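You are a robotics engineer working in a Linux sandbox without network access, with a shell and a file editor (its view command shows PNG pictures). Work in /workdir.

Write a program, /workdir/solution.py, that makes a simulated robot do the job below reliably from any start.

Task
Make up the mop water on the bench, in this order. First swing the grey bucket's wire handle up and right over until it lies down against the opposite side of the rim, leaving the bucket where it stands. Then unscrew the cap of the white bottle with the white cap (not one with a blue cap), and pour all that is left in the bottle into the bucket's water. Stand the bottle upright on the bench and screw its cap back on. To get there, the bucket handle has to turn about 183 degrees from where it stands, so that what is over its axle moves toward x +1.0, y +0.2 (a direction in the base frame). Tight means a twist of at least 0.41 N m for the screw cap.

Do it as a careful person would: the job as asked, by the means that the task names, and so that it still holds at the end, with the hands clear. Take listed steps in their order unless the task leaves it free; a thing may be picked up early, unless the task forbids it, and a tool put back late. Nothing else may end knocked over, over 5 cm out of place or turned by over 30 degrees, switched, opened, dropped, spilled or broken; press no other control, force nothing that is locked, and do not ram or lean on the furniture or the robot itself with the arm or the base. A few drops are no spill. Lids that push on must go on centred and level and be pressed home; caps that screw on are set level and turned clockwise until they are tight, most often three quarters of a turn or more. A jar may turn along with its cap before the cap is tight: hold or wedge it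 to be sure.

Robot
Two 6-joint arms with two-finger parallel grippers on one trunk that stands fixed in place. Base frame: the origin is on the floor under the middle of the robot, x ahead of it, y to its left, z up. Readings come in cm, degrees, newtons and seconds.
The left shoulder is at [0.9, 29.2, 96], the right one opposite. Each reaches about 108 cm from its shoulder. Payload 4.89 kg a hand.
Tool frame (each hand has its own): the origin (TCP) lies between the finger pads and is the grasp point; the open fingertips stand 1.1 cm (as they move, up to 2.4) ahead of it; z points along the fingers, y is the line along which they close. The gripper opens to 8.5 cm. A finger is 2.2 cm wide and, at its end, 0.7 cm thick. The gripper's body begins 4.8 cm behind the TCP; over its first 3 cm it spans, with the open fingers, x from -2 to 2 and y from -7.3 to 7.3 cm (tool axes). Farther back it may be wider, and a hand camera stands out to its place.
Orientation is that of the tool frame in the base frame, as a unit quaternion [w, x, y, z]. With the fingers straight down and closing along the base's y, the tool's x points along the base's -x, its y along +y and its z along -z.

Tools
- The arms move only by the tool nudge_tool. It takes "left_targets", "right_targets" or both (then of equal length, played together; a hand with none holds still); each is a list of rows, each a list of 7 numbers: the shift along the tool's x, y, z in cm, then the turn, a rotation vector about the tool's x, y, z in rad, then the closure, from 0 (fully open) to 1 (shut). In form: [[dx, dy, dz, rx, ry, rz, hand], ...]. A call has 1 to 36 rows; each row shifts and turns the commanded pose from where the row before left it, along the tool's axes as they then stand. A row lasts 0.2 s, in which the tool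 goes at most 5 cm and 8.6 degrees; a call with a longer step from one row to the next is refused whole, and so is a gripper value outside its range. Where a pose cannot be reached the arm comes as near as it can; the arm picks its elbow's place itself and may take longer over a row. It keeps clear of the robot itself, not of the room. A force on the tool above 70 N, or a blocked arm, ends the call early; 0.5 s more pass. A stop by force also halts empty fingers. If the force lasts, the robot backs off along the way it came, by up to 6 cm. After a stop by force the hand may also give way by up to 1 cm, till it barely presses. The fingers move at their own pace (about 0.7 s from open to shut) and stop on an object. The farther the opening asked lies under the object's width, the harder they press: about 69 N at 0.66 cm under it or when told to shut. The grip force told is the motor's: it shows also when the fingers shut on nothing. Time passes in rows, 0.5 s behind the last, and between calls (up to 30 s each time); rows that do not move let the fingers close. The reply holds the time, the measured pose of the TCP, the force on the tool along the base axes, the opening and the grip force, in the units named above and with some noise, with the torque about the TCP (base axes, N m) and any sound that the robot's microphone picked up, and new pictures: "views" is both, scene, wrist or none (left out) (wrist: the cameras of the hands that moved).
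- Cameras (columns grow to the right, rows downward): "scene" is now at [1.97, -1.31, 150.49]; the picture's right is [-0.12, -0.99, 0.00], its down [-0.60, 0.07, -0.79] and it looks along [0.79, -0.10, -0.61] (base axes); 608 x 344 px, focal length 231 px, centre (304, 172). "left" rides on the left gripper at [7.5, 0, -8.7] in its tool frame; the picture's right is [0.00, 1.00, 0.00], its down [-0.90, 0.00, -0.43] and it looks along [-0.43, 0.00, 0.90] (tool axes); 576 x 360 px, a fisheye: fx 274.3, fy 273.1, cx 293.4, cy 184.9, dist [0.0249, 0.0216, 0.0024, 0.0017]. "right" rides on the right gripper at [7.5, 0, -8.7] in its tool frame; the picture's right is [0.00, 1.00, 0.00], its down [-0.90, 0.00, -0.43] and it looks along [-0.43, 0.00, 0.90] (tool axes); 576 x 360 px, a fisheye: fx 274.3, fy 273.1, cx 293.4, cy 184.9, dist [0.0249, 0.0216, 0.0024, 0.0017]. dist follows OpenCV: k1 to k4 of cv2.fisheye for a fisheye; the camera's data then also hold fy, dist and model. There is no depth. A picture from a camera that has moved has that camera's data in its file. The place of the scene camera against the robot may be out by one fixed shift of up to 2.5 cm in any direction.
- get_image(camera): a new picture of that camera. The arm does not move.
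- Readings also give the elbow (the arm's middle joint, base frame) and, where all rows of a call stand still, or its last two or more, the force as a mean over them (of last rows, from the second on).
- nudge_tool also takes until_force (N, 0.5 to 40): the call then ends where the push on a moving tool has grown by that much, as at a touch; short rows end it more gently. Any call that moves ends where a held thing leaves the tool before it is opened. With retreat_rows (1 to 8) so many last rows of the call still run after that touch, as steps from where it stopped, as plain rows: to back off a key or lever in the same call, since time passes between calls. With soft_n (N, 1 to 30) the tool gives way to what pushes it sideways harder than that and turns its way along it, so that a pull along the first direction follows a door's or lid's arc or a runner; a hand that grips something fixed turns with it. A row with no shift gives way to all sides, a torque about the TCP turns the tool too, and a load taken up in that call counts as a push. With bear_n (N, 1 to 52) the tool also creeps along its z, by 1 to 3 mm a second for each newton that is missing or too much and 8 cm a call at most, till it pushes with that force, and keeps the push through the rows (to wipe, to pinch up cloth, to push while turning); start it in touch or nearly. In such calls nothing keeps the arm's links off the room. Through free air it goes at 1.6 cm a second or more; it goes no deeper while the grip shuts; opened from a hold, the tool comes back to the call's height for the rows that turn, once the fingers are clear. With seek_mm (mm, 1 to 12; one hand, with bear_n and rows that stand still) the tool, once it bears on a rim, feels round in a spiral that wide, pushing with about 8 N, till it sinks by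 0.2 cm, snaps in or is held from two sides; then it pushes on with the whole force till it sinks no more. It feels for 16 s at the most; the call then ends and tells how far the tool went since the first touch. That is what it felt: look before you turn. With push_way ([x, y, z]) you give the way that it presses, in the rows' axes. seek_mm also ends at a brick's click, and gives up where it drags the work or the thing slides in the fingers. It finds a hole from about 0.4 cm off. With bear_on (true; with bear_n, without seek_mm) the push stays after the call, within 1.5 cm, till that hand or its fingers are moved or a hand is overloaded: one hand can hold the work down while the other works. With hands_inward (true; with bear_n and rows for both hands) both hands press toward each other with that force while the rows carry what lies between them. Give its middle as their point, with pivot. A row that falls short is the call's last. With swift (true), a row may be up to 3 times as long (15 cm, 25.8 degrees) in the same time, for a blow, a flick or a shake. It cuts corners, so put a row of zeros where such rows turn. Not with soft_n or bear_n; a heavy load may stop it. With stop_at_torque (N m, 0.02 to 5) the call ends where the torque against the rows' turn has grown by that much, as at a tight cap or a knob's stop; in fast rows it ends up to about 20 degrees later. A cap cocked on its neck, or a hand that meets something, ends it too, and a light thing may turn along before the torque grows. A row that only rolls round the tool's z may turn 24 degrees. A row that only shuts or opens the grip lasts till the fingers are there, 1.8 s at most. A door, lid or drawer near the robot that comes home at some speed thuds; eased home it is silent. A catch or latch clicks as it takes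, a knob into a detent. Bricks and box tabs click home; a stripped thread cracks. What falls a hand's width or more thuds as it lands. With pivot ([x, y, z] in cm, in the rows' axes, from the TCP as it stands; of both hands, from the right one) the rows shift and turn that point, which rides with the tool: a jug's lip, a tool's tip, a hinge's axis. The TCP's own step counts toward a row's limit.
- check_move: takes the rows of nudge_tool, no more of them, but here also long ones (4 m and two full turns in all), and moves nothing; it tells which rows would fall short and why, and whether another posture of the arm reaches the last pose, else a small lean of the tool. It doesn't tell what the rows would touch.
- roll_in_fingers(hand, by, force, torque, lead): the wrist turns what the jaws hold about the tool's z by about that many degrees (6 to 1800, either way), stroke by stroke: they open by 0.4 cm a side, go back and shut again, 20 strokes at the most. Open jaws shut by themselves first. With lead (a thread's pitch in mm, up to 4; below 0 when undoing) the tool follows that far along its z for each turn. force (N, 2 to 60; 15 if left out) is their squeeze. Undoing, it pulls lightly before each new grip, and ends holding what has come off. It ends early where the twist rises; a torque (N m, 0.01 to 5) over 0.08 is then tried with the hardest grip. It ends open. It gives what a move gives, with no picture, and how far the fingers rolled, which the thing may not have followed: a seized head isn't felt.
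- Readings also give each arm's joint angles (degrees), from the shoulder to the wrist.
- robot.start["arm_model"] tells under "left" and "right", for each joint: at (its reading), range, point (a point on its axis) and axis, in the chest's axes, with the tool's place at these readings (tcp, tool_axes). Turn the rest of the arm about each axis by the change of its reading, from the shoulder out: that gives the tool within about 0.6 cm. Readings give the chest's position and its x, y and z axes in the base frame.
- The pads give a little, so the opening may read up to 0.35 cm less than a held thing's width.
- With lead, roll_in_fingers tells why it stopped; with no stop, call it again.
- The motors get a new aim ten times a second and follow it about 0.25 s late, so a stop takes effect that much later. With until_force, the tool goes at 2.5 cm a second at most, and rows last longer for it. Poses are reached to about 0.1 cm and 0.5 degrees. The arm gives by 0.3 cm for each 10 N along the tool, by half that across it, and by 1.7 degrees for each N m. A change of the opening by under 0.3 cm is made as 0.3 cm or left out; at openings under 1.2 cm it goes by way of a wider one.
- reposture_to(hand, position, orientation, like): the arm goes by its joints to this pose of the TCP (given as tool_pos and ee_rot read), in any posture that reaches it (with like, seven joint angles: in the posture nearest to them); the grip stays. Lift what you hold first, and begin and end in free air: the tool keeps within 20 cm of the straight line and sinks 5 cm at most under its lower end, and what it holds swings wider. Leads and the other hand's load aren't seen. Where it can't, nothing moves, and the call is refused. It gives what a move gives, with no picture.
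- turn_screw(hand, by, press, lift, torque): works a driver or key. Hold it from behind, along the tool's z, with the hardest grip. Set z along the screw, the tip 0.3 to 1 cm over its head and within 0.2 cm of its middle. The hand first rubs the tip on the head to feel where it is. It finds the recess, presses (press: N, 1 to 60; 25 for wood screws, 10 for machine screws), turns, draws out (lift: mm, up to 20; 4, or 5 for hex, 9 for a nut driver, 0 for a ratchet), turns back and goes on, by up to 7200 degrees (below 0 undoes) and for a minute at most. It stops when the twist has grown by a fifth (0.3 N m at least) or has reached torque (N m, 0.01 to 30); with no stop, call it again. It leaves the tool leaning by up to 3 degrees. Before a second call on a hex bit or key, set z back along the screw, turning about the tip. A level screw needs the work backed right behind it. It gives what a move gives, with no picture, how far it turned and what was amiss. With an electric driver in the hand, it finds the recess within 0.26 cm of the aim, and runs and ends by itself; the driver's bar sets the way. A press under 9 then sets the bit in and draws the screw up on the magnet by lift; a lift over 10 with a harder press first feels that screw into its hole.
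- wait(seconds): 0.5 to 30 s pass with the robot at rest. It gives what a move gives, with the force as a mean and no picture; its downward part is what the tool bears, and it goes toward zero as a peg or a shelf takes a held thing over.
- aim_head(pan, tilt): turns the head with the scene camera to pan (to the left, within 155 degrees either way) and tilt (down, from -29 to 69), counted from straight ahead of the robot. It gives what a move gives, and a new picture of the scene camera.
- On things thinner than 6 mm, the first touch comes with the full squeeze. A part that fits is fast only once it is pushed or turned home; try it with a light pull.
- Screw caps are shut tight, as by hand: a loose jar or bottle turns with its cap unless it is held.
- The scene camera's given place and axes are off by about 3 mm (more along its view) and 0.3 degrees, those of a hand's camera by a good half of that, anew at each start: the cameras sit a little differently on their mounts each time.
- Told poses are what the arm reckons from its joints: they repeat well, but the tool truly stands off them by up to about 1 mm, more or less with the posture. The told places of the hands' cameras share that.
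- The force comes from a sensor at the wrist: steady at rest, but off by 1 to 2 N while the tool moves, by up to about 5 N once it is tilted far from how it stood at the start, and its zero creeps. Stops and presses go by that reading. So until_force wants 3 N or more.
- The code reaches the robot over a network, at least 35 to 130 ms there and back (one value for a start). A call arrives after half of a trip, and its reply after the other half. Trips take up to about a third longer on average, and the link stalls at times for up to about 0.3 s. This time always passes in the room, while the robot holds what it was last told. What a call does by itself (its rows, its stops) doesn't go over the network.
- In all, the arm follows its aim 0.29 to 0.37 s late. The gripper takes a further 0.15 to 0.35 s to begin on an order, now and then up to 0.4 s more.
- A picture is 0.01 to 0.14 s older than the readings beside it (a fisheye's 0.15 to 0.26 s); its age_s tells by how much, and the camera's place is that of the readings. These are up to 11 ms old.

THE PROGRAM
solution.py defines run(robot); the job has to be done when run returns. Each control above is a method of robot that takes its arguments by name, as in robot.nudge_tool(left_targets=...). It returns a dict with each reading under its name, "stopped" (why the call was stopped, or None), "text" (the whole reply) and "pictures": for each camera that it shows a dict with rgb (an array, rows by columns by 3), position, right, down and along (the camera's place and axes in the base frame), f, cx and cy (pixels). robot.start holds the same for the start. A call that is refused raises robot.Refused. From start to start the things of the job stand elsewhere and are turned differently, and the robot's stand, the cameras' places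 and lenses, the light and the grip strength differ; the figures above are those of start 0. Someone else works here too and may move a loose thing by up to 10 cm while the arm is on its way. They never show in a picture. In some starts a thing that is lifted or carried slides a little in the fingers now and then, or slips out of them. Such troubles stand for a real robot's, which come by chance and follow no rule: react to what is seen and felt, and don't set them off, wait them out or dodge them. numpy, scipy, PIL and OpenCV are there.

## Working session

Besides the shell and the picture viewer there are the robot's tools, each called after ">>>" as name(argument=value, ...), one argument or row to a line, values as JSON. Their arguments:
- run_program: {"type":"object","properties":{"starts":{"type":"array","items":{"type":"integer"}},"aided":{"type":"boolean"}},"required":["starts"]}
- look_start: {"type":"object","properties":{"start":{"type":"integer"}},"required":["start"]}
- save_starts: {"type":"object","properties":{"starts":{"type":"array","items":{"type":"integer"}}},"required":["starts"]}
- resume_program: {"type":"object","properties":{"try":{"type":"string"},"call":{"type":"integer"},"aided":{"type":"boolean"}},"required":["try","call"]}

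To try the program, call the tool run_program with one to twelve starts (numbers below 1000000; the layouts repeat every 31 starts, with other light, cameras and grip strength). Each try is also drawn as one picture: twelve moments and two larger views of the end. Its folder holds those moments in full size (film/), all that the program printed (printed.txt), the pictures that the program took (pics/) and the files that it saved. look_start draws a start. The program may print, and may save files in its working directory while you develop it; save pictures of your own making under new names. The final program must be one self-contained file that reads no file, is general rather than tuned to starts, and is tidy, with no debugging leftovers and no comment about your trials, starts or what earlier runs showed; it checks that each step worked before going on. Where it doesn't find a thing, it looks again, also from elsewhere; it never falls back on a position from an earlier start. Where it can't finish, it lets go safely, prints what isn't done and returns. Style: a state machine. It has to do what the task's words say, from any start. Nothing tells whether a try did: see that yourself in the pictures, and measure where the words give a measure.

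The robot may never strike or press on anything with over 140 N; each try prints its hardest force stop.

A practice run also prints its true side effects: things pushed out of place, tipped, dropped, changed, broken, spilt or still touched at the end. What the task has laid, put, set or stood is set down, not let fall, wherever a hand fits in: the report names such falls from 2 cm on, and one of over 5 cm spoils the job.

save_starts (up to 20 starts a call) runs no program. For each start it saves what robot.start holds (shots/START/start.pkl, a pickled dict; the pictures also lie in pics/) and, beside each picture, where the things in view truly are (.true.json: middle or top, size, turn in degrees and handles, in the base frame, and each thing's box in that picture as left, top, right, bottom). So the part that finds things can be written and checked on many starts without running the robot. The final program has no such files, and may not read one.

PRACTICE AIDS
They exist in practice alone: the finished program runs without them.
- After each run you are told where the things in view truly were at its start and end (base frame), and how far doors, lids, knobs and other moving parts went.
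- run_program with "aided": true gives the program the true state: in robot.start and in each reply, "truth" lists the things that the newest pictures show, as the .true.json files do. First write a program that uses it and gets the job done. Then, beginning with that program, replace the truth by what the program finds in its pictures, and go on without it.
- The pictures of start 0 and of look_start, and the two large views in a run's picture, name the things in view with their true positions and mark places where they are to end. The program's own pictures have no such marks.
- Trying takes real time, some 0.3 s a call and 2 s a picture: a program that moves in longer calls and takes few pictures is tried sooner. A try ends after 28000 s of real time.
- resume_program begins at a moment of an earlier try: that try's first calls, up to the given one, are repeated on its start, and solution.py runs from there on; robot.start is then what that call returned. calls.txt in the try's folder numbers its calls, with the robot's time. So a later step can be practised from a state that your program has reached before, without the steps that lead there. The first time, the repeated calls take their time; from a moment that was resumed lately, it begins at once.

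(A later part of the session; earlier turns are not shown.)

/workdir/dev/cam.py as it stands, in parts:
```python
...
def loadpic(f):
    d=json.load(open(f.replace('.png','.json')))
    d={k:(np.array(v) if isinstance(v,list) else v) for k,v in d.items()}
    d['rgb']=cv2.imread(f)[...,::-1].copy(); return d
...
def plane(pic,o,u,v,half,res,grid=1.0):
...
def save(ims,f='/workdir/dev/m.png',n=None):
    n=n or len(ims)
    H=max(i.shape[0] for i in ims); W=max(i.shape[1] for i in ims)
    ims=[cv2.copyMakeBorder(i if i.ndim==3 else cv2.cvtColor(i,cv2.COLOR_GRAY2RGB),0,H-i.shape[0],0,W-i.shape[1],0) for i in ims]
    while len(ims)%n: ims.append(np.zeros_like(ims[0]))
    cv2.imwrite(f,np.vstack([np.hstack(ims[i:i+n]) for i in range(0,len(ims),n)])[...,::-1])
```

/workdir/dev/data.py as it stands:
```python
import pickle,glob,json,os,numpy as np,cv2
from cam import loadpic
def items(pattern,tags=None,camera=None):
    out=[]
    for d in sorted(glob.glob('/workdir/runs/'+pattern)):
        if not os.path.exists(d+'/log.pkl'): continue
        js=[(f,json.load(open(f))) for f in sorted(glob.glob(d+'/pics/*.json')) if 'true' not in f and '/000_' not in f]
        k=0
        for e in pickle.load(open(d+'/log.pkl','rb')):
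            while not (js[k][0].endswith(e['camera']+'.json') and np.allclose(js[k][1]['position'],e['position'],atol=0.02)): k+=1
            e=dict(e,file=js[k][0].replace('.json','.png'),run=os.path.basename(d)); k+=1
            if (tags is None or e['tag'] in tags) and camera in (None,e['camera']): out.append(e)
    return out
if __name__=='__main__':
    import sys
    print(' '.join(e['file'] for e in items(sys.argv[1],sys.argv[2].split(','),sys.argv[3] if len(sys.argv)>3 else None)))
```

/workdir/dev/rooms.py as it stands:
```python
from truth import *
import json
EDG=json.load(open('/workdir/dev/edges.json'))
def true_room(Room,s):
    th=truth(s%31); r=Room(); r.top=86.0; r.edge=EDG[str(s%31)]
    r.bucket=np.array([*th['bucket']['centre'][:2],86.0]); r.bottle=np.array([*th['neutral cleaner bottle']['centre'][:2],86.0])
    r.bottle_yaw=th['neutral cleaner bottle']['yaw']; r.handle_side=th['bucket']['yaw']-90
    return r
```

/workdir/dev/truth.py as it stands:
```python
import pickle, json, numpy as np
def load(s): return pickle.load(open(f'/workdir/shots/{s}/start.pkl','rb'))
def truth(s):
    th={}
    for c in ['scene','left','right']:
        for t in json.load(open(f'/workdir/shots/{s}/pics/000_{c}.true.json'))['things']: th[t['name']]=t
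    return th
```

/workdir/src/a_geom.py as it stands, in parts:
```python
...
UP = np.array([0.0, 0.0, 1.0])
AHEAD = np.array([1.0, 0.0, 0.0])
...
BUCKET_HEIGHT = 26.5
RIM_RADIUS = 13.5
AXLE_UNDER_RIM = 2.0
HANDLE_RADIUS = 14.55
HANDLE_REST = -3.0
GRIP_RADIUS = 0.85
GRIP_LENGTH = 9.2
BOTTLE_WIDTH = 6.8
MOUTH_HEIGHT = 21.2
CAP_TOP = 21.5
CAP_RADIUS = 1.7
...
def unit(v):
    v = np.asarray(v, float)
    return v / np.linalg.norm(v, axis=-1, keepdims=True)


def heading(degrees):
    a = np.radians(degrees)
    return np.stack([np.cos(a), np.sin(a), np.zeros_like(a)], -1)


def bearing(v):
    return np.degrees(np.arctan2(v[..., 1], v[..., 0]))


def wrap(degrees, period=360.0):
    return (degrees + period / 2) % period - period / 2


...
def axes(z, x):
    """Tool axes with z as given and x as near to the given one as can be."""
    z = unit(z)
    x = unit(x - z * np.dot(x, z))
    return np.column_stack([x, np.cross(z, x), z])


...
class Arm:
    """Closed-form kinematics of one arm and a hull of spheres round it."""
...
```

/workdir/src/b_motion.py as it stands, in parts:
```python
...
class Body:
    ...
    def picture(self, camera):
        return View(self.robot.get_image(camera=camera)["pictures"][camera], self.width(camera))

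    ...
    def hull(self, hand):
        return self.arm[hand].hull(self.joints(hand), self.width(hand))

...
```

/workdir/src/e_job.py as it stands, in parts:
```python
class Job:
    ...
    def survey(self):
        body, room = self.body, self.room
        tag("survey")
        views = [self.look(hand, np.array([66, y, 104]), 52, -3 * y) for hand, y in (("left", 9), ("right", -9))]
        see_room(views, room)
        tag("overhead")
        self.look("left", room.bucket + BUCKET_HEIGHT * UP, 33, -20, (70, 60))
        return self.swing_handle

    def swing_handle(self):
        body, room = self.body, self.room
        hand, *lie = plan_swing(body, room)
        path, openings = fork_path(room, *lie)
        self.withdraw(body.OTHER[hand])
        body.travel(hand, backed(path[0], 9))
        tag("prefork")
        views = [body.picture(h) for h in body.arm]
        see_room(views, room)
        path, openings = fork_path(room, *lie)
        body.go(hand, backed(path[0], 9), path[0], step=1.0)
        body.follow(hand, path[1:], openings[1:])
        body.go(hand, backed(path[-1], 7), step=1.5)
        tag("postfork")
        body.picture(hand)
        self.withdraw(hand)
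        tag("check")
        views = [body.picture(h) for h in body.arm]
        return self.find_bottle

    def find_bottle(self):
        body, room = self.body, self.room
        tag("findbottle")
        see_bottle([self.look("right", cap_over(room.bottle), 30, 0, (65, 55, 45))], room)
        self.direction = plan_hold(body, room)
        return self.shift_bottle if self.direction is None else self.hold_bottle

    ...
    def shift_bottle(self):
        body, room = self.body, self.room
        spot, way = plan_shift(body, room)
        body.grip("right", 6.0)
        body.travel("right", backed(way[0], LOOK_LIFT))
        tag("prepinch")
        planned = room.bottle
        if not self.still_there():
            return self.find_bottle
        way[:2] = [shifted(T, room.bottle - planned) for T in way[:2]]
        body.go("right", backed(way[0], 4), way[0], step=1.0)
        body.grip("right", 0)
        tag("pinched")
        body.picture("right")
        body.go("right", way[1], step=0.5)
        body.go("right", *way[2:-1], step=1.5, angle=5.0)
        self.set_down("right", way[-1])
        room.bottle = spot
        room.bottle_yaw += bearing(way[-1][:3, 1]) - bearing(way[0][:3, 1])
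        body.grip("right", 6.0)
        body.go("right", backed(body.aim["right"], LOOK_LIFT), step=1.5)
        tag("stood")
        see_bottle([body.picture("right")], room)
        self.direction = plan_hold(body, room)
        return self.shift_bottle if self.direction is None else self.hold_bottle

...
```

View /workdir/dev/m.png

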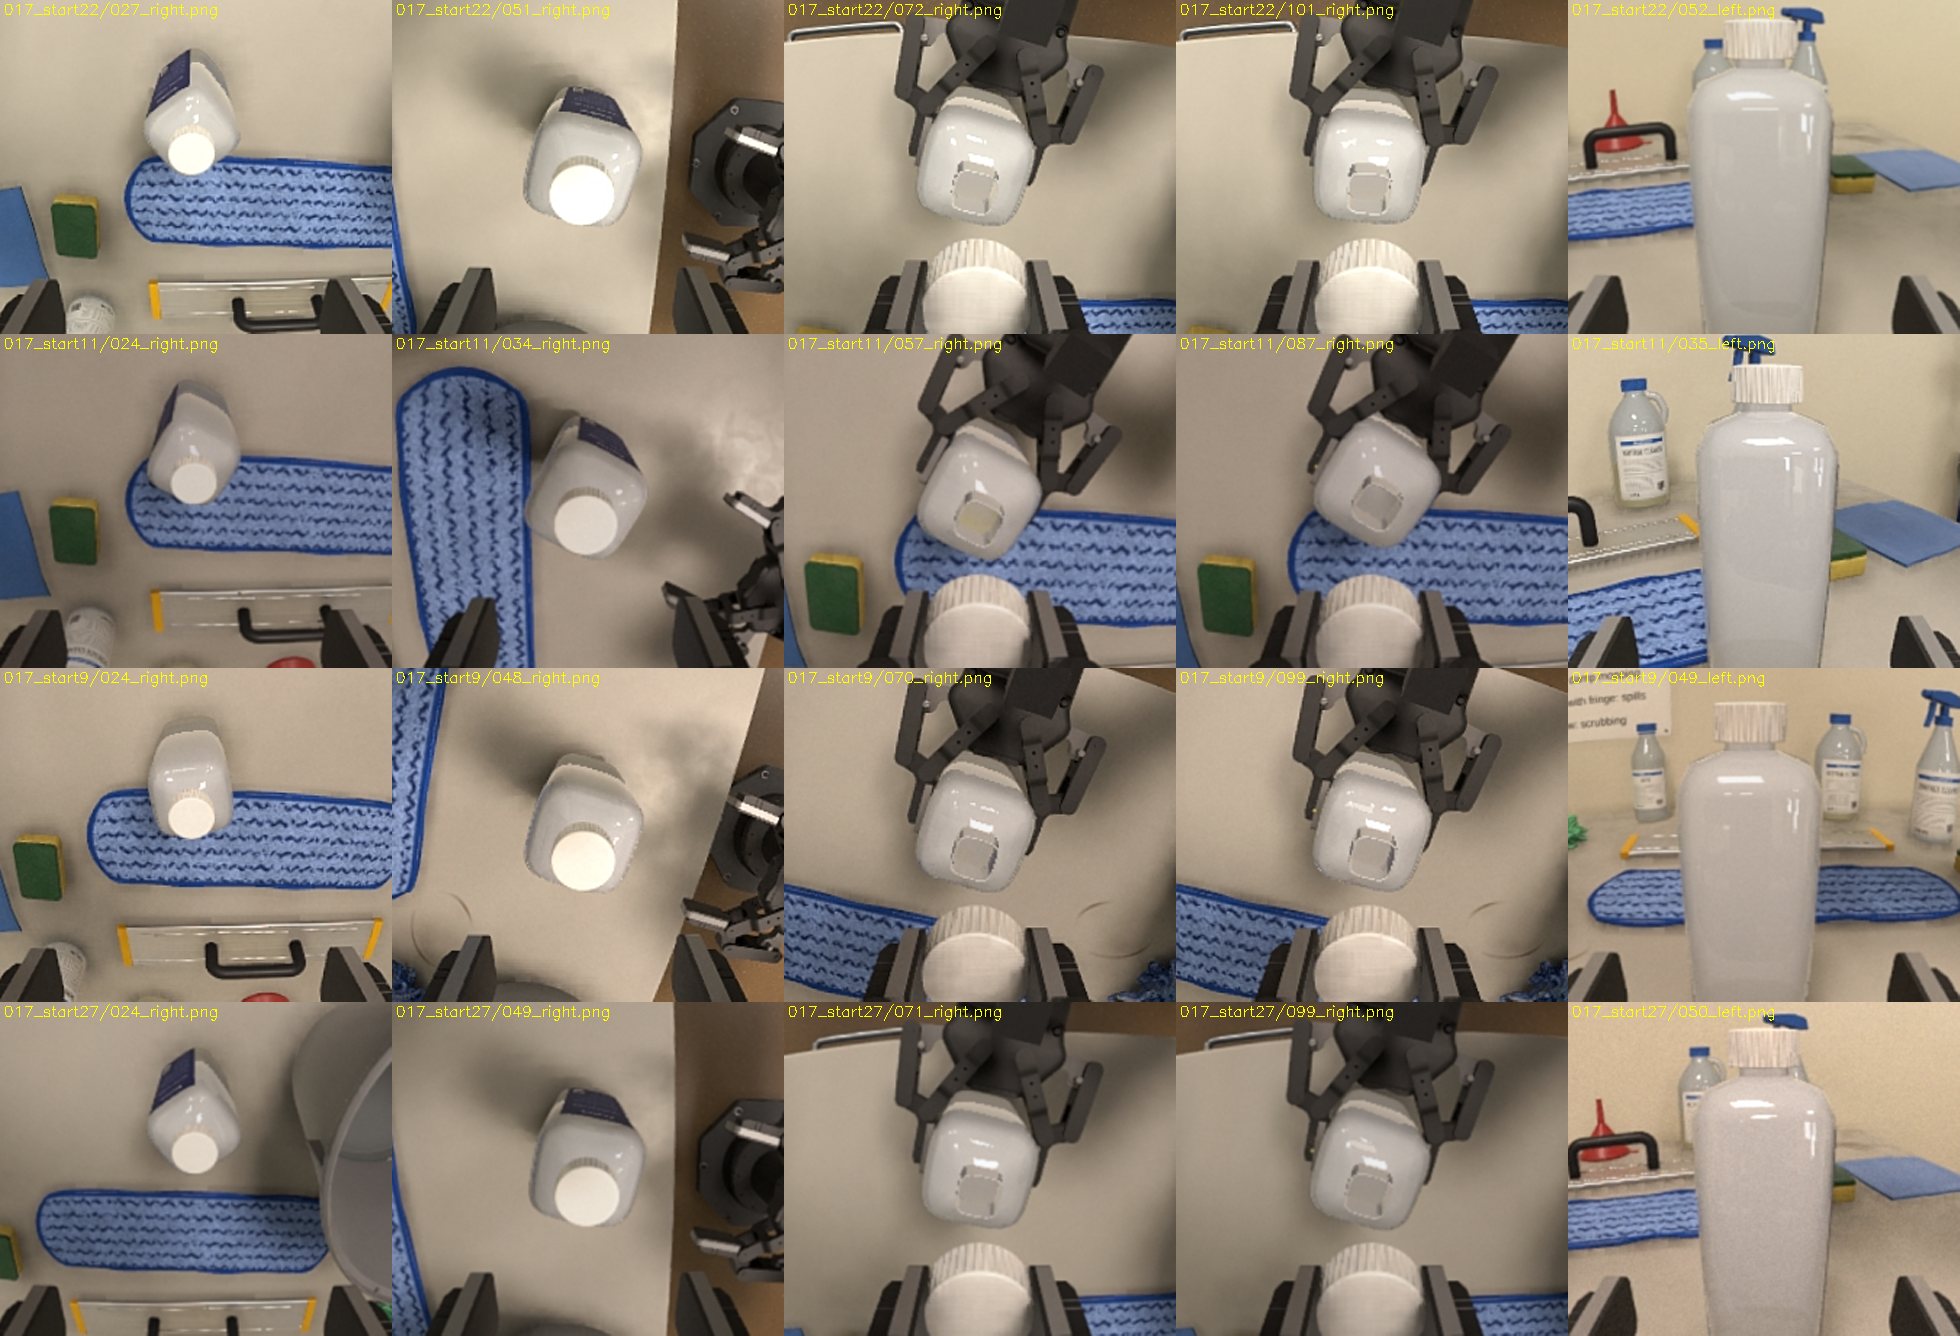

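```bash
cd /workdir && cat > src/c_view.py <<'E'


class View:
    """A picture with its camera: brightness and edges at the places of points in the room."""

    def __init__(self, picture, hidden=None):
        self.eye = np.array(picture["position"], float)
        self.axes = np.array([picture["right"], picture["down"], picture["along"]], float).T
        self.focal = np.array([picture["f"], picture.get("fy", picture["f"])], float)
        self.centre = np.array([picture["cx"], picture["cy"]], float)
        self.dist = picture.get("dist")
        self.colour = cv2.GaussianBlur(np.log(np.asarray(picture["rgb"], np.float32) + 25), (0, 0), 0.8)
        self.free = np.ones(self.colour.shape[:2], np.float32)
        for *centre, radius in [] if hidden is None else hidden:
            sight = centre - self.eye
            if sight @ self.axes[:, 2] > radius:
                size = self.focal[0] * np.arcsin(radius / np.linalg.norm(sight))
                cv2.circle(self.free, self.project(np.array(centre)).astype(int).tolist(), int(size), 0, -1)
        gx, gy = (cv2.Sobel(self.colour, cv2.CV_32F, *order, scale=1 / 8) for order in ((1, 0), (0, 1)))
        self.tensor = np.stack([(gx * gx - gy * gy).mean(2), 2 * (gx * gy).mean(2), (gx * gx + gy * gy).mean(2)], -1)
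        self.fields = {}

    def project(self, points):
        d = (points - self.eye) @ self.axes
        if self.dist is None:
            return self.centre + self.focal * d[..., :2] / np.maximum(d[..., 2:], 1e-3)
        r = np.hypot(d[..., 0], d[..., 1]) + 1e-9
        angle = np.minimum(np.arctan2(r, d[..., 2]), 1.5)
        scale = angle * np.polyval([*self.dist[::-1], 1], angle * angle) / r
        return self.centre + self.focal * d[..., :2] * scale[..., None]

    @staticmethod
    def _read(image, pixels):
        flat = np.resize(pixels.astype(np.float32), (pixels.size // 2048 + 1, 1024, 2))
        values = cv2.remap(image, flat, None, cv2.INTER_LINEAR)
        return values.reshape(-1, *image.shape[2:])[:pixels.size // 2].reshape(pixels.shape[:-1] + image.shape[2:])

    def seen(self, points):
        """1 for the points that lie in the picture and not behind the robot."""
        return self._read(self.free, self.project(points))

    def whiteness(self, points):
        """The logarithm of the weakest colour at points."""
        return self._read(self.colour.min(2), self.project(points))

    def edges(self, a, b, blur):
        """How well the picture's edges, spread by blur pixels, run along the strokes from a to b: -1 to 1."""
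        if blur not in self.fields:
            strength = np.sqrt(self.tensor[..., 2:]) + 1e-6
            field = self.tensor[..., :2] / strength / (strength + 0.025) * self.free[..., None]
            self.fields[blur] = cv2.GaussianBlur(field, (0, 0), blur)
        a, b = self.project(a), self.project(b)
        x, y = np.moveaxis(b - a, -1, 0)
        field = self._read(self.fields[blur], (a + b) / 2)
        return (field[..., 0] * (y * y - x * x) - field[..., 1] * 2 * x * y) / (x * x + y * y + 1e-9)
E
cat > dev/per.py <<'E'
import glob,sys,time,pickle
for f in sorted(glob.glob('/workdir/src/[a-d]_*.py')): exec(compile(open(f).read(),f,'exec'))
from data import items
from cam import loadpic,save
from truth import load,truth
from rooms import EDG
np.set_printoptions(precision=2,suppress=True,linewidth=200)
_S=load(0); ARMS={h:Arm(_S,h) for h in ('left','right')}
def hidden(rd):
    return np.concatenate([ARMS[h].hull(np.array(rd[h+'_joint angles'])[Arm.JOINTS],rd[h+'_grip_width']) for h in ARMS])
def view(e,mask=True):
    p=loadpic(e['file']); v=View(p,hidden(e['reading']) if mask else None); v.rgb=p['rgb']; return v
def foot(e,name='neutral cleaner bottle'): return np.array([*e['truth'][name]['centre'][:2],86.0])
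def draw(v,pts,im=None,sc=2,col=(255,0,0)):
    if im is None: im=cv2.resize(v.rgb,None,fx=sc,fy=sc,interpolation=cv2.INTER_CUBIC)
    for u in v.project(pts).reshape(-1,2):
        if np.abs(u).max()<5000: cv2.circle(im,tuple(int(round(a)) for a in (u+0.5)*sc-0.5),1,col,-1)
    return im
E
cat > dev/c1.py <<'E'
from per import *
def ring(c,r,z,n=72,sq=2.0,yaw=0):
    t=np.linspace(0,360,n+1); k=(np.abs(np.cos(np.radians(t)))**sq+np.abs(np.sin(np.radians(t)))**sq)**(-1/sq)
    P=c+np.asarray(r)[...,None,None]*k[:,None]*heading(t+yaw)+np.asarray(z)[...,None,None]*UP
    return P[...,:-1,:],P[...,1:,:]
def show(M,R,Z,name):
    im=cv2.applyColorMap((np.clip(M/M.max(),0,1)*255).astype(np.uint8)[::-1],cv2.COLORMAP_JET)[...,::-1]; im=cv2.resize(im,(480,480),interpolation=cv2.INTER_NEAREST).copy()
    from scipy.ndimage import maximum_filter
    pk=np.argwhere((M==maximum_filter(M,7))&(M>0.4*M.max())); print(name,[(round(float(R[i,j]),2),round(float(Z[i,j]),2),round(float(M[i,j]),2)) for i,j in pk])
    cv2.putText(im,f'{name} r{R.min():.1f}-{R.max():.1f} z{Z.min():.1f}-{Z.max():.1f}',(4,16),0,0.55,(255,255,255),2); return im
ims=[]
R,Z=np.meshgrid(np.arange(11.5,15,0.05),np.arange(24,28,0.05))
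for tags in (['survey','overhead'],['prefork','postfork']):
    M=0;es=items('01[67]*',tags)
    for e in es: M=M+view(e).edges(*ring(foot(e,'bucket'),R,Z),0.5).mean(-1)/len(es)
    ims.append(show(M,R,Z,tags[0]))
R,Z=np.meshgrid(np.arange(0.8,4.2,0.04),np.arange(14,23,0.1))
for tags,sq in ((['findbottle','prepinch','prehold','stood','cap'],2),(['findbottle','prepinch','prehold','stood','cap'],3),(['findbottle','prepinch','prehold','stood','cap'],4),(['findbottle','prepinch','prehold','stood','cap'],5),(['capoff','capoff0','mouth'],3.2),(['capoff','capoff0','mouth'],4)):
    M=0;es=items('01[67]*',tags,'right')
    for e in es: M=M+view(e,False).edges(*ring(foot(e),R,Z,48,sq,e['truth']['neutral cleaner bottle']['yaw']),0.5).mean(-1)/len(es)
    ims.append(show(M,R,Z,tags[0]+str(sq)))
save(ims,n=4)
E
cd dev && time python3 c1.py
```

```text
survey [(13.2, 24.8, 0.53), (13.8, 25.75, 0.62), (13.55, 26.3, 0.63)]
prefork [(13.05, 24.95, 0.35), (13.25, 25.55, 0.43), (13.6, 26.3, 0.49)]
findbottle2 [(3.44, 17.5, 0.42), (1.68, 21.3, 0.6)]
findbottle3 [(3.16, 17.9, 0.5), (1.6, 21.3, 0.53)]
findbottle4 [(3.08, 17.9, 0.51), (1.56, 21.3, 0.45)]
findbottle5 [(3.04, 17.9, 0.5), (1.56, 21.3, 0.4)]
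capoff3.2 [(4.0, 14.5, 0.42), (3.44, 17.1, 0.55), (1.16, 18.9, 0.32), (1.4, 20.2, 0.32), (1.12, 21.2, 0.38)]
capoff4 [(3.96, 14.6, 0.41), (3.36, 17.2, 0.55), (1.12, 18.9, 0.33), (0.88, 19.7, 0.22), (1.4, 20.2, 0.32), (1.08, 21.2, 0.38)]
real	0m44.614s
user	0m39.809s
sys	0m5.415s
```

View /workdir/dev/m.png

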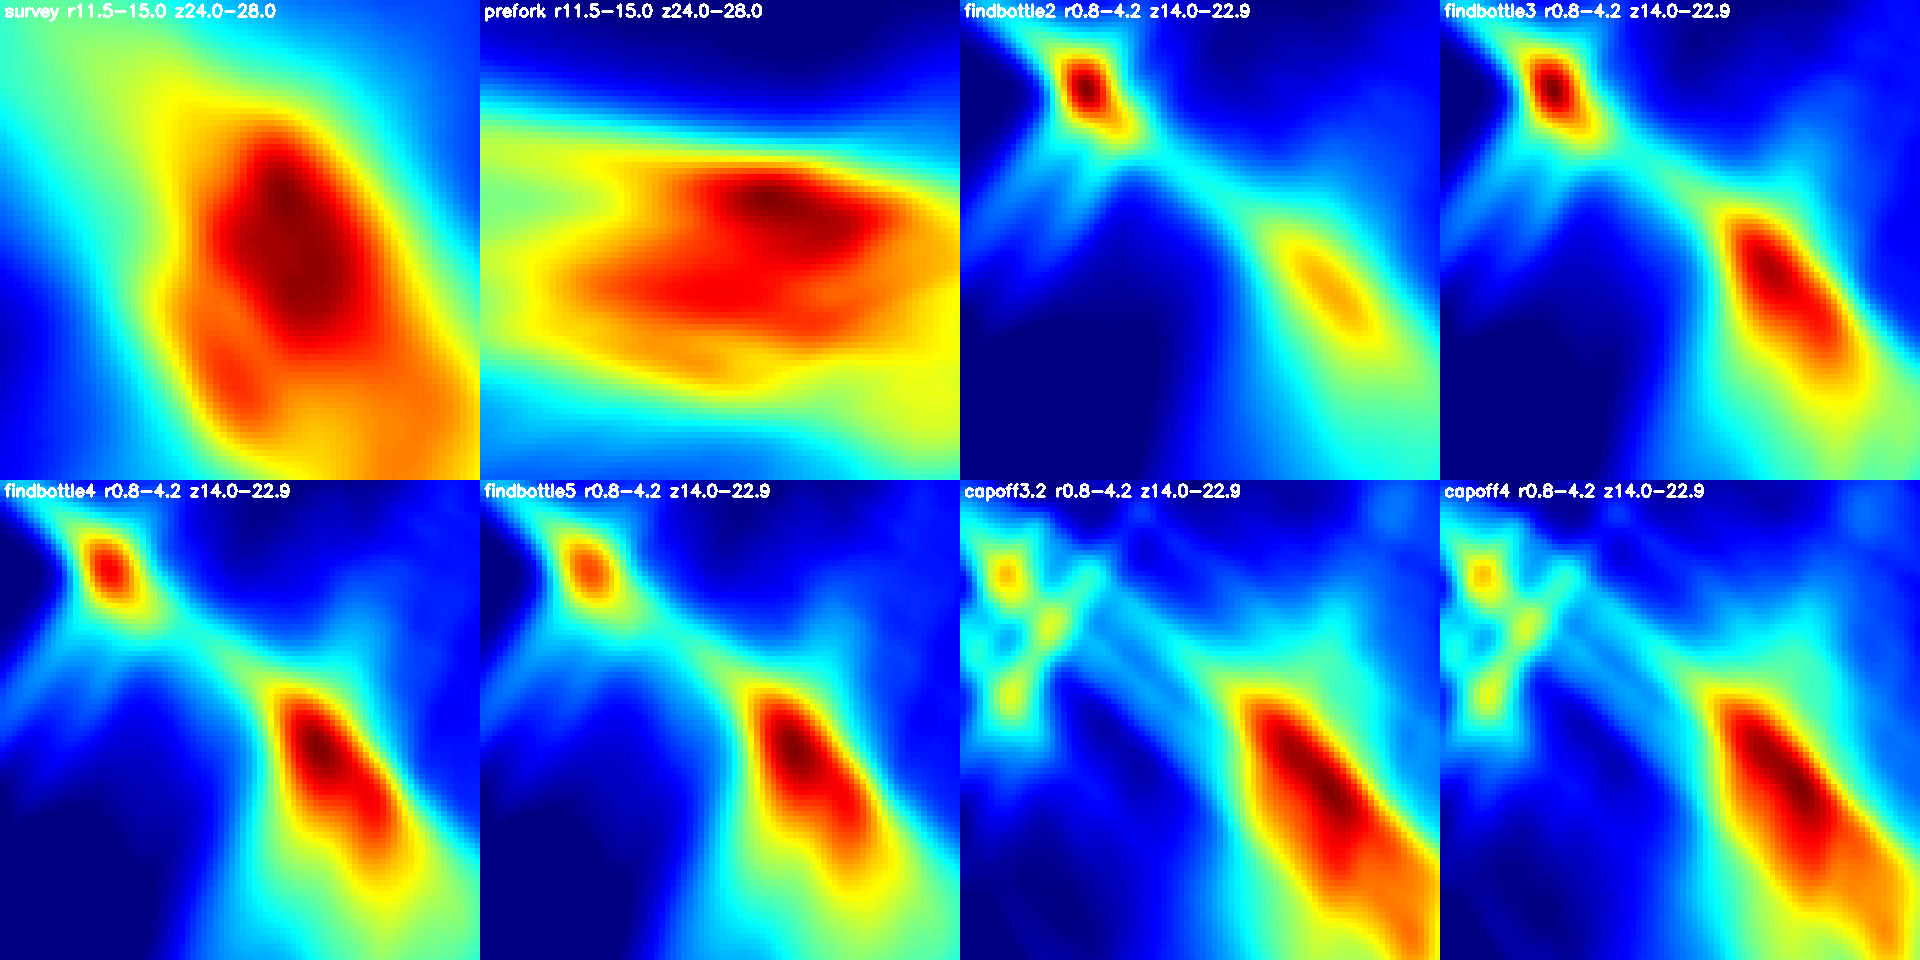

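```bash
cd /workdir/dev && cat > c2.py <<'E'
from per import *
from cam import plane
ims=[]
def section(e,c,half,z,res,off=0):
    p=loadpic(e['file']); d=unit((c-p['position'])*[1,1,0]); u=np.cross(d,UP)
    return plane(p,c+z*UP+off*u,u,-UP,half,res,0.5)
for r,t,cam in (('017_start9','prefork','left'),('017_start46','postfork','right'),('017_start22','postfork','right')):
    e=items(r,[t],cam)[0]; p=loadpic(e['file']); c=foot(e,'bucket'); print(p['position']-c)
    d=(p['position']-c)*[1,1,0]; a=bearing(d)+np.degrees(np.arccos(13.6/np.linalg.norm(d)))*np.array([1,-1])
    for b in a:
        u=heading(b); ims.append(plane(p,c+13*u+25*UP,u,-UP,(3,3),0.02,0.5))
save(ims,'/tmp/a.png',6)
ims=[]
for r in ('017_start9','017_start22','017_start27'):
    e=items(r,['prehold'],'left')[0]; ims.append(section(e,foot(e),(4.5,4),18,0.015))
save(ims,'/tmp/b.png',3)
save([cv2.imread('/tmp/a.png')[...,::-1],cv2.imread('/tmp/b.png')[...,::-1]],n=1)
E
python3 c2.py
```

```text
[-12.26 -23.19  38.05]
[-26.52  -5.22  34.77]
[-21.86  12.11  29.41]
```

View /workdir/dev/m.png

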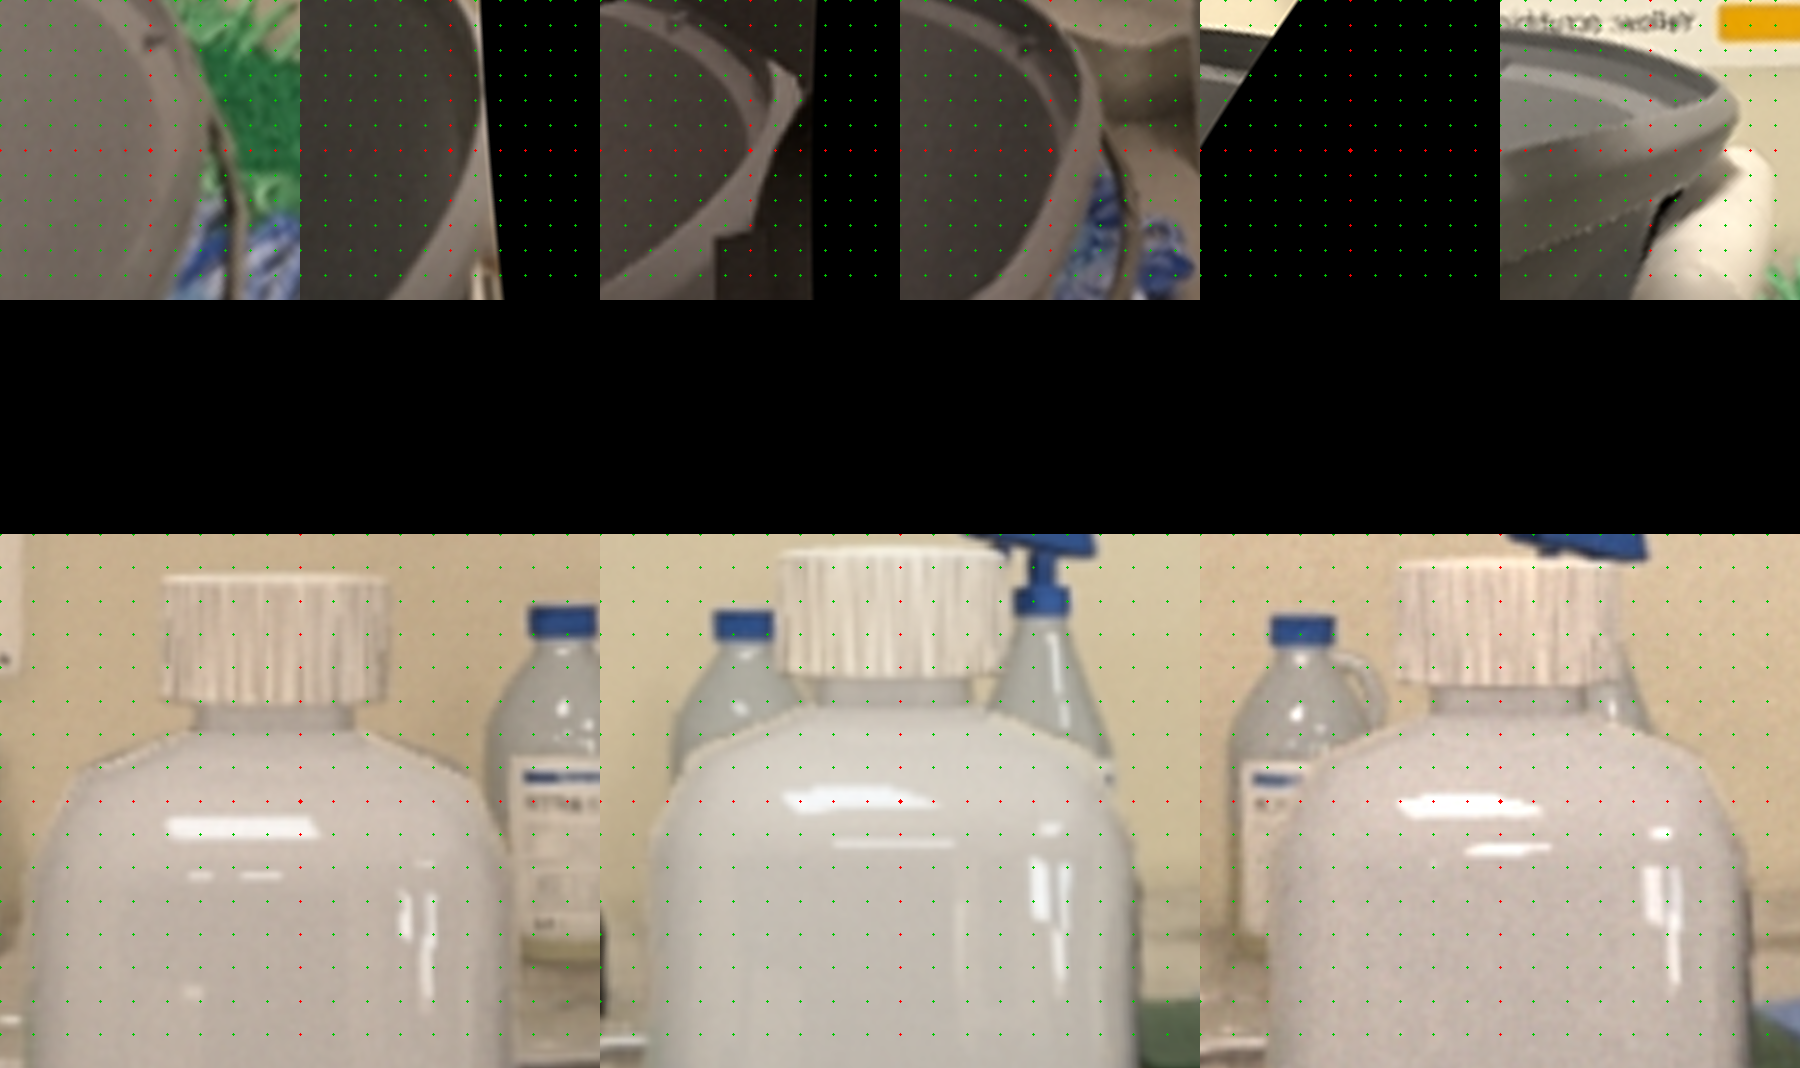

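```bash
cd /workdir && cat > src/c_work.py <<'E'


def grid(centre, steps, counts):
    """Points round a centre, so many steps to either side along each axis."""
    lines = [c + step * np.arange(-count, count + 1) for c, step, count in zip(centre, steps, counts)]
    return np.stack(np.meshgrid(*lines, indexing="ij"), -1).reshape(-1, len(lines))


def peaks(places, scores, count, apart):
    """The best places that lie well apart."""
    found = []
    for _ in range(count):
        found.append(places[scores.argmax()])
        scores = np.where(np.linalg.norm(places - found[-1], axis=1) < apart, -9.0, scores)
    return found


def ring(radius, height, squareness=2.0, yaw=0.0, count=40):
    """A closed level curve round the origin: a circle or a rounded square."""
    angles = np.linspace(0, 360, count + 1)
    bulge = (np.abs(heading(angles)) ** squareness).sum(1, keepdims=True) ** (-1 / squareness)
    return radius * bulge * heading(angles + yaw) + height * UP


def outline(view, place, rings, count=48):
    """The closed curve that the camera sees round a convex thing at a place, in steps of equal length in the picture."""
    corners = np.concatenate(rings)
    pixels = view.project(place + corners)
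    hull = cv2.convexHull(pixels.astype(np.float32), returnPoints=False)[:, 0]
    hull = np.append(hull, hull[0])
    run = np.append(0, np.cumsum(np.linalg.norm(np.diff(pixels[hull], axis=0), axis=1)))
    return np.column_stack([np.interp(np.linspace(0, run[-1], count + 1), run, corners[hull, k]) for k in range(3)])


def support(views, shape, places, blur):
    """How well the edges in the views match a thing at each of the places. shape(view, place) gives its curves."""
    middle, at = places.mean(0), places[:, None]
    return np.mean([view.edges(at + curve[:-1], at + curve[1:], blur).mean(-1)
                    for view in views for curve in shape(view, middle)], 0)


def settle(views, shape, place, step, rise=0):
    """The place nearby where a thing matches best, and how well. It keeps its height unless rise is 1."""
    for size, blur in ((step, 1.8), (step / 2.5, 1.0), (step / 6, 0.7)):
        places = grid(place, [size] * 3, [3, 3, 3 * rise])
        scores = support(views, shape, places, blur)
        place = places[scores.argmax()]
    return place, scores.max()


def rim_shape(view, place):
    return [ring(RIM_RADIUS + 0.1, BUCKET_HEIGHT - 0.35, count=72)]


def bucket_shape(view, place):
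    lip = [ring(RIM_RADIUS - 0.05, BUCKET_HEIGHT - 0.15), ring(RIM_RADIUS + 0.25, BUCKET_HEIGHT - 0.65)]
    return rim_shape(view, place) + [outline(view, place, lip + [ring(BUCKET_FOOT_RADIUS, 0.3)], 96)]


def find_bucket(views):
    """The middle of the bucket's foot, and how well it matches."""
    places = grid([68, 8, 86], [1.5, 1.5, 2.0], [16, 26, 6])
    guesses = peaks(places, support(views, rim_shape, places, 3.0), 4, 5)
    return max((settle(views, bucket_shape, guess, 0.7, rise=1) for guess in guesses), key=lambda found: found[1])


def find_edge(views, bucket):
    """The x of the bench's front edge: where the light top begins in front of the bucket."""
    xs = bucket[0] - np.arange(5, 36, 0.25)
    places = np.stack(np.broadcast_arrays(xs[:, None], bucket[1] + np.arange(-60, 50, 2.0), bucket[2]), -1)
    steps = [np.where(view.seen(places) > 0.9, view.whiteness(places + 0.7 * AHEAD) - view.whiteness(places - 0.7 * AHEAD), 0)
             for view in views]
    return xs[np.clip(steps, -0.2, 0.4).mean((0, 2)).argmax()]


def behind_bucket(view, bucket, points):
    """Which points near the rim the bucket hides from the camera."""
    along = points[..., None, :] + np.arange(0.5, 20)[:, None] * unit(view.eye - points)[..., None, :] - bucket
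    return ((np.hypot(along[..., 0], along[..., 1]) < RIM_RADIUS + 0.1) & (along[..., 2] < BUCKET_HEIGHT)).any(-1)


def grip_support(views, bucket, sides):
    """How plainly the handle's white grip shows, lying on each of the sides, in the view that shows it best."""
    out = heading(sides)[:, None]
    axis = np.cross(UP, out)
    middle = bucket + HANDLE_RADIUS * out + (BUCKET_HEIGHT - AXLE_UNDER_RIM + HANDLE_RADIUS * np.radians(HANDLE_REST)) * UP
    core = middle + np.linspace(-0.45, 0.45, 13)[:, None] * GRIP_LENGTH * axis
    ends = middle + np.array([[-1], [1]]) * (GRIP_LENGTH / 2 + 0.6) * axis
    scores = []
    for view in views:
        across = unit(np.cross(axis, view.eye - middle)) * GRIP_RADIUS
        shown = view.seen(core) * ~behind_bucket(view, bucket, core)
        white = view.whiteness(core)
        flanks = [np.clip(white - view.whiteness(core + 1.7 * s * across), -0.3, 0.3) for s in (-1, 1)]
        lines = [view.edges(core + s * across - 0.2 * axis, core + s * across + 0.2 * axis, 1.2) for s in (-1, 1)]
        tips = [np.clip(white[:, [0, -1]] - view.whiteness(ends + 0.5 * s * across), -0.3, 0.3) for s in (-1, 1)]
        ridge = (np.minimum(*flanks) + np.mean(flanks, 0)) / 0.6
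        scores.append((shown * (ridge + np.minimum(*lines))).mean(1) + (shown[:, [0, -1]] * np.mean(tips, 0)).mean(1) / 0.6)
    return np.max(scores, 0)


def find_handle(views, bucket, sides):
    """The side, of those given, on which the handle lies, and how plainly it shows there."""
    scores = grip_support(views, bucket, sides)
    return sides[scores.argmax()], scores.max()


def bottle_shape(yaw, capped):
    body = [ring(half, height, 3.7, yaw) for half, height in BOTTLE_PROFILE]
    top = ring(CAP_RADIUS - 0.02, CAP_TOP - 0.15) if capped else ring(NECK_WIDTH / 2, MOUTH_HEIGHT, 3.7, yaw)
    return lambda view, place: [outline(view, place, body, 72), top]


def cap_contrast(views, tops):
    """How much whiter than its surroundings a disc of the cap's size is at each of the places."""
    at, scores = tops[:, None], []
    for view in views:
        inside = np.sort(view.whiteness(at + ring(0.6 * CAP_RADIUS, 0, count=8)))[:, 2]
        outside = np.sort(view.whiteness(at + ring(1.35 * CAP_RADIUS, 0, count=16)))[:, -5]
        scores.append(np.clip(inside - outside, -0.1, 0.2) / 0.2 * view.seen(tops))
    return np.mean(scores, 0)


def find_bottle(views, near, reach, capped=True):
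    """The middle of the standing bottle's foot within reach of a place, the bearing of a face, and how well it matches."""
    step = np.clip(min(np.linalg.norm(view.eye - near) for view in views) / 120, 0.25, 0.5)
    places = grid(near, [step] * 3, [int(reach / step)] * 2 + [0])
    if capped:
        scores = cap_contrast(views, places + CAP_TOP * UP) + support(views, lambda *_: [ring(CAP_RADIUS, CAP_TOP, count=16)], places, 1.0)
    else:
        scores = support(views, lambda *_: [ring(BOTTLE_WIDTH / 2 + 0.2, 17.4)], places, 3.0)
    found = []
    for place in peaks(places, scores, 4, 1.5):
        yaws = np.arange(0, 90, 15)
        for spread in (9, 4):
            fits = [(*settle(views, bottle_shape(yaw, capped), place, step / 2), yaw) for yaw in yaws]
            place, score, yaw = max(fits, key=lambda fit: fit[1])
            yaws = yaw + np.array([-1, -0.5, 0, 0.5, 1]) * spread
        white = cap_contrast(views, place[None] + CAP_TOP * UP)[0] if capped else 0.5
        found.append((place, yaw, score + 0.2 * (white - 0.5)))
    return max(found, key=lambda fit: fit[2])
E
sed -i 's/^RIM_RADIUS = 13.5/RIM_RADIUS = 13.5\nBUCKET_FOOT_RADIUS = 10.0/; s/^MOUTH_HEIGHT = 21.2/BOTTLE_PROFILE = [(3.4, 0.4), (3.4, 17.4), (2.8, 18.55), (1.17, 19.25)]\nNECK_WIDTH = 2.24\nMOUTH_HEIGHT = 21.2/' src/a_geom.py
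cd dev && cat > v1.py <<'E'
from per import *
# foot radius
es=items('01[67]*',['survey']); vs=[view(e) for e in es]
for r in np.arange(8,11.1,0.25):
    print(r,np.mean([support([v],lambda v,p:[outline(v,p,[ring(13.45,26.35),ring(13.75,25.85),ring(r,0.3)],96)],foot(e,'bucket')[None],0.7)[0] for e,v in zip(es,vs)]).round(3),end='; ')
E
python3 v1.py
```

```text
8.0 0.404; 8.25 0.41; 8.5 0.417; 8.75 0.426; 9.0 0.438; 9.25 0.449; 9.5 0.461; 9.75 0.475; 10.0 0.492; 10.25 0.505; 10.5 0.505; 10.75 0.491; 11.0 0.476; 
```

```bash
cd /workdir && sed -i 's/BUCKET_FOOT_RADIUS = 10.0/BUCKET_FOOT_RADIUS = 10.35/' src/a_geom.py && cd dev && cat > v2.py <<'E'
from per import *
runs=sorted({e['run'] for e in items(sys.argv[1])})
for r in runs:
    es=items(r,['survey']); vs=[view(e) for e in es]; t=time.time(); e=es[-1]
    b,sc=find_bucket(vs); tb=foot(e,'bucket'); ts=e['truth']['bucket']['yaw']-90
    edge=find_edge(vs,b); sides=np.arange(0,360,1.5); g=grip_support(vs,b,sides); side=sides[g.argmax()]
    other=g[np.abs(wrap(sides-ts))>25].max()
    o=f"{r[4:]:8s} dB={b-tb} {sc:.2f} dE={edge-EDG[str(int(r.split('start')[1])%31)]:5.1f} side {wrap(ts):4.0f} d={wrap(side-ts):5.1f} {g.max():.2f}/{other:.2f} "
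    p,yaw,s=find_bottle(vs,b+[4,-35,0],32); o+=f"db={(p-foot(e))[:2]} {wrap(yaw-e['truth']['neutral cleaner bottle']['yaw'],90):3.0f} {s:.2f} {time.time()-t:.1f}s"
    print(o,flush=True)
E
python3 v2.py '01[457]*'
```

```text
start2   dB=[ 0.34  0.   -0.55] 0.58 dE=  1.2 side -110 d=  0.5 2.23/1.24 db=[ 0.3 -0.4]  -1 0.56 1.6s
start8   dB=[0.4  0.18 0.28] 0.62 dE=  1.1 side  -98 d=  0.5 2.21/0.98 db=[0.29 0.17]  11 0.54 1.4s
start0   dB=[ 0.12 -0.38  0.09] 0.62 dE=  1.0 side -169 d= -0.5 1.98/1.14 db=[-0.03 -0.37]   2 0.58 1.6s
start1   dB=[ 0.38 -0.2   0.12] 0.61 dE=  1.7 side  -90 d=  0.0 2.13/0.88 db=[ 0.28 -0.1 ]  -2 0.64 1.5s
start15  dB=[ 0.12 -0.08 -0.65] 0.58 dE=  1.5 side  -13 d=122.5 0.26/0.26 db=[ 0.19 -1.33]  -0 0.23 1.5s
start16  dB=[ 0.   -0.26 -0.02] 0.62 dE=  0.7 side -156 d=  0.0 2.03/0.91 db=[ 0.01 -0.07]   2 0.61 1.5s
start22  dB=[ 0.13 -0.12 -0.23] 0.59 dE=  1.1 side  -78 d=  3.0 2.15/0.72 db=[ 0.24 -0.28]  -2 0.55 1.4s
start25  dB=[ 0.2  -0.1  -0.02] 0.64 dE=  1.1 side -172 d= -0.5 2.06/1.07 db=[ 0.3  -0.19]  -1 0.54 1.5s
start11  dB=[ 0.61  0.02 -0.77] 0.58 dE=  1.3 side  -93 d= -1.5 2.17/1.14 db=[ 0.6  -0.42]  -2 0.58 1.4s
start13  dB=[ 0.24 -0.5  -0.02] 0.60 dE=  1.9 side -165 d= -1.5 2.11/0.94 db=[-0.06 -0.29]   1 0.51 1.5s
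start20  dB=[ 0.08 -0.03  0.21] 0.63 dE=  1.4 side  -90 d=  0.0 2.20/0.78 db=[-0.21  0.17]   0 0.59 1.4s
start22  dB=[ 0.13 -0.12 -0.23] 0.59 dE=  1.1 side  -78 d=  3.0 2.15/0.72 db=[ 0.24 -0.28]  -2 0.55 1.5s
start25  dB=[ 0.32 -0.1  -0.12] 0.63 dE=  1.2 side -172 d= -0.5 2.05/1.05 db=[ 0.32 -0.25]  -1 0.53 1.4s
start27  dB=[ 0.58 -0.2  -0.68] 0.61 dE=  1.6 side  -89 d=  2.0 1.99/0.49 db=[ 0.78 -0.15]  -2 0.56 1.5s
start29  dB=[ 0.1  -0.08 -0.51] 0.58 dE=  1.0 side  -81 d=  1.5 2.03/0.69 db=[ 0.44 -0.13]   6 0.45 1.4s
start3   dB=[ 0.06 -0.02 -0.56] 0.64 dE=  1.3 side  -84 d=  1.5 1.99/0.49 db=[ 0.4  -0.51]  -0 0.57 1.5s
start36  dB=[ 0.12 -0.18  0.09] 0.59 dE=  1.0 side  -90 d=  0.0 2.23/0.95 db=[-0.09 -0.13]  -1 0.60 1.4s
start46  dB=[ 0.24 -0.08 -0.7 ] 0.55 dE=  1.4 side  -13 d=-63.5 0.29/0.29 db=[ 0.33 -0.5 ]   6 0.33 1.5s
start47  dB=[ 0.28 -0.17  0.09] 0.61 dE=  1.0 side -156 d=  0.0 2.21/1.13 db=[ 0.29 -0.42]   0 0.53 1.4s
start9   dB=[ 0.16 -0.6  -0.05] 0.57 dE=  1.0 side -101 d=  0.5 2.18/1.07 db=[-0.08 -0.54] -12 0.53 1.5s
```

```bash
cd /workdir/dev && cat > v3.py <<'E'
from per import *
runs=sorted({e['run'] for e in items('01[4-7]*')})
D=[]
for r in runs:
    es=items(r,['survey','prefork','postfork']); 
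    if not any(e['tag']=='postfork' for e in es): continue
    tb=foot(es[1],'bucket'); vs=[view(e) for e in es]
    near=lambda tag: min([(np.linalg.norm(v.eye-tb),k) for k,(e,v) in enumerate(zip(es,vs)) if e['tag']==tag])[1]
    D.append((r,tb,vs[:2],vs[near('prefork')],vs[near('postfork')]))
def ev(shape,name):
    E=[]
    for r,tb,sv,pre,post in D:
        b0=settle(sv,shape,tb+[0.3,-0.3,0.3],0.7,1)[0]; b1=settle(sv+[pre,pre],shape,b0,0.4,1)[0]; b2=settle(sv+[pre,pre,post,post],shape,b1,0.4,1)[0]
        E.append([b0-tb,b1-tb,b2-tb])
    E=np.array(E); print(name,'mean',E.mean(0).ravel(),'sd',E.std(0).ravel(),'max',np.abs(E).max(0).ravel(),flush=True)
lip=[ring(13.45,26.35),ring(13.75,25.85)]; ft=[ring(10.35,0.3)]
if __name__=='__main__':
  ev(bucket_shape,'now   ')
  ev(lambda v,p:[outline(v,p,lip+ft,96)],'outl  ')
  for r,z in ((13.3,26.4),(13.45,26.35),(13.2,26.3)):
    ev(lambda v,p:[ring(r,z,count=72),outline(v,p,lip+ft,96)],f'{r},{z}')
  ev(lambda v,p:[outline(v,p,lip,72),outline(v,p,lip+ft,96)],'lipout')
  ev(lambda v,p:[ring(13.3,26.4,count=72),outline(v,p,lip,72),outline(v,p,lip+ft,96)],'three ')
E
python3 v3.py
```

```text
now    mean [ 0.24 -0.13 -0.24  0.21 -0.1   0.06  0.19 -0.13  0.07] sd [0.14 0.19 0.35 0.15 0.19 0.22 0.15 0.17 0.19] max [0.58 0.58 0.8  0.55 0.56 0.8  0.54 0.49 0.72]
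outl   mean [ 0.27 -0.14 -0.36  0.23 -0.02 -0.16  0.17 -0.13 -0.  ] sd [0.15 0.19 0.33 0.23 0.27 0.32 0.18 0.16 0.16] max [0.58 0.58 0.91 0.62 0.68 0.91 0.58 0.53 0.66]
13.3,26.4 mean [ 0.   -0.11 -0.28 -0.09 -0.12 -0.18 -0.03 -0.06 -0.24] sd [0.14 0.18 0.27 0.17 0.28 0.33 0.17 0.24 0.31] max [0.42 0.58 0.8  0.36 0.53 0.96 0.43 0.52 0.93]
13.45,26.35 mean [ 0.09 -0.13 -0.18  0.07 -0.12 -0.1   0.07 -0.08 -0.13] sd [0.16 0.21 0.31 0.18 0.21 0.24 0.16 0.26 0.28] max [0.42 0.58 0.8  0.4  0.61 0.88 0.39 0.58 0.89]
13.2,26.3 mean [-0.06 -0.14 -0.19 -0.14 -0.13 -0.11 -0.08 -0.05 -0.19] sd [0.15 0.2  0.24 0.17 0.29 0.33 0.16 0.24 0.32] max [0.42 0.7  0.52 0.44 0.62 0.84 0.33 0.49 0.84]
lipout mean [ 0.29 -0.11 -0.33  0.14 -0.15 -0.01  0.11 -0.14 -0.08] sd [0.12 0.2  0.28 0.18 0.13 0.15 0.24 0.19 0.22] max [0.58 0.46 0.68 0.5  0.48 0.26 0.54 0.54 0.74]
three  mean [ 0.06 -0.09 -0.31 -0.04 -0.18 -0.04  0.01 -0.14 -0.13] sd [0.13 0.17 0.26 0.15 0.13 0.18 0.15 0.19 0.24] max [0.42 0.58 0.63 0.39 0.53 0.59 0.32 0.53 0.82]
```

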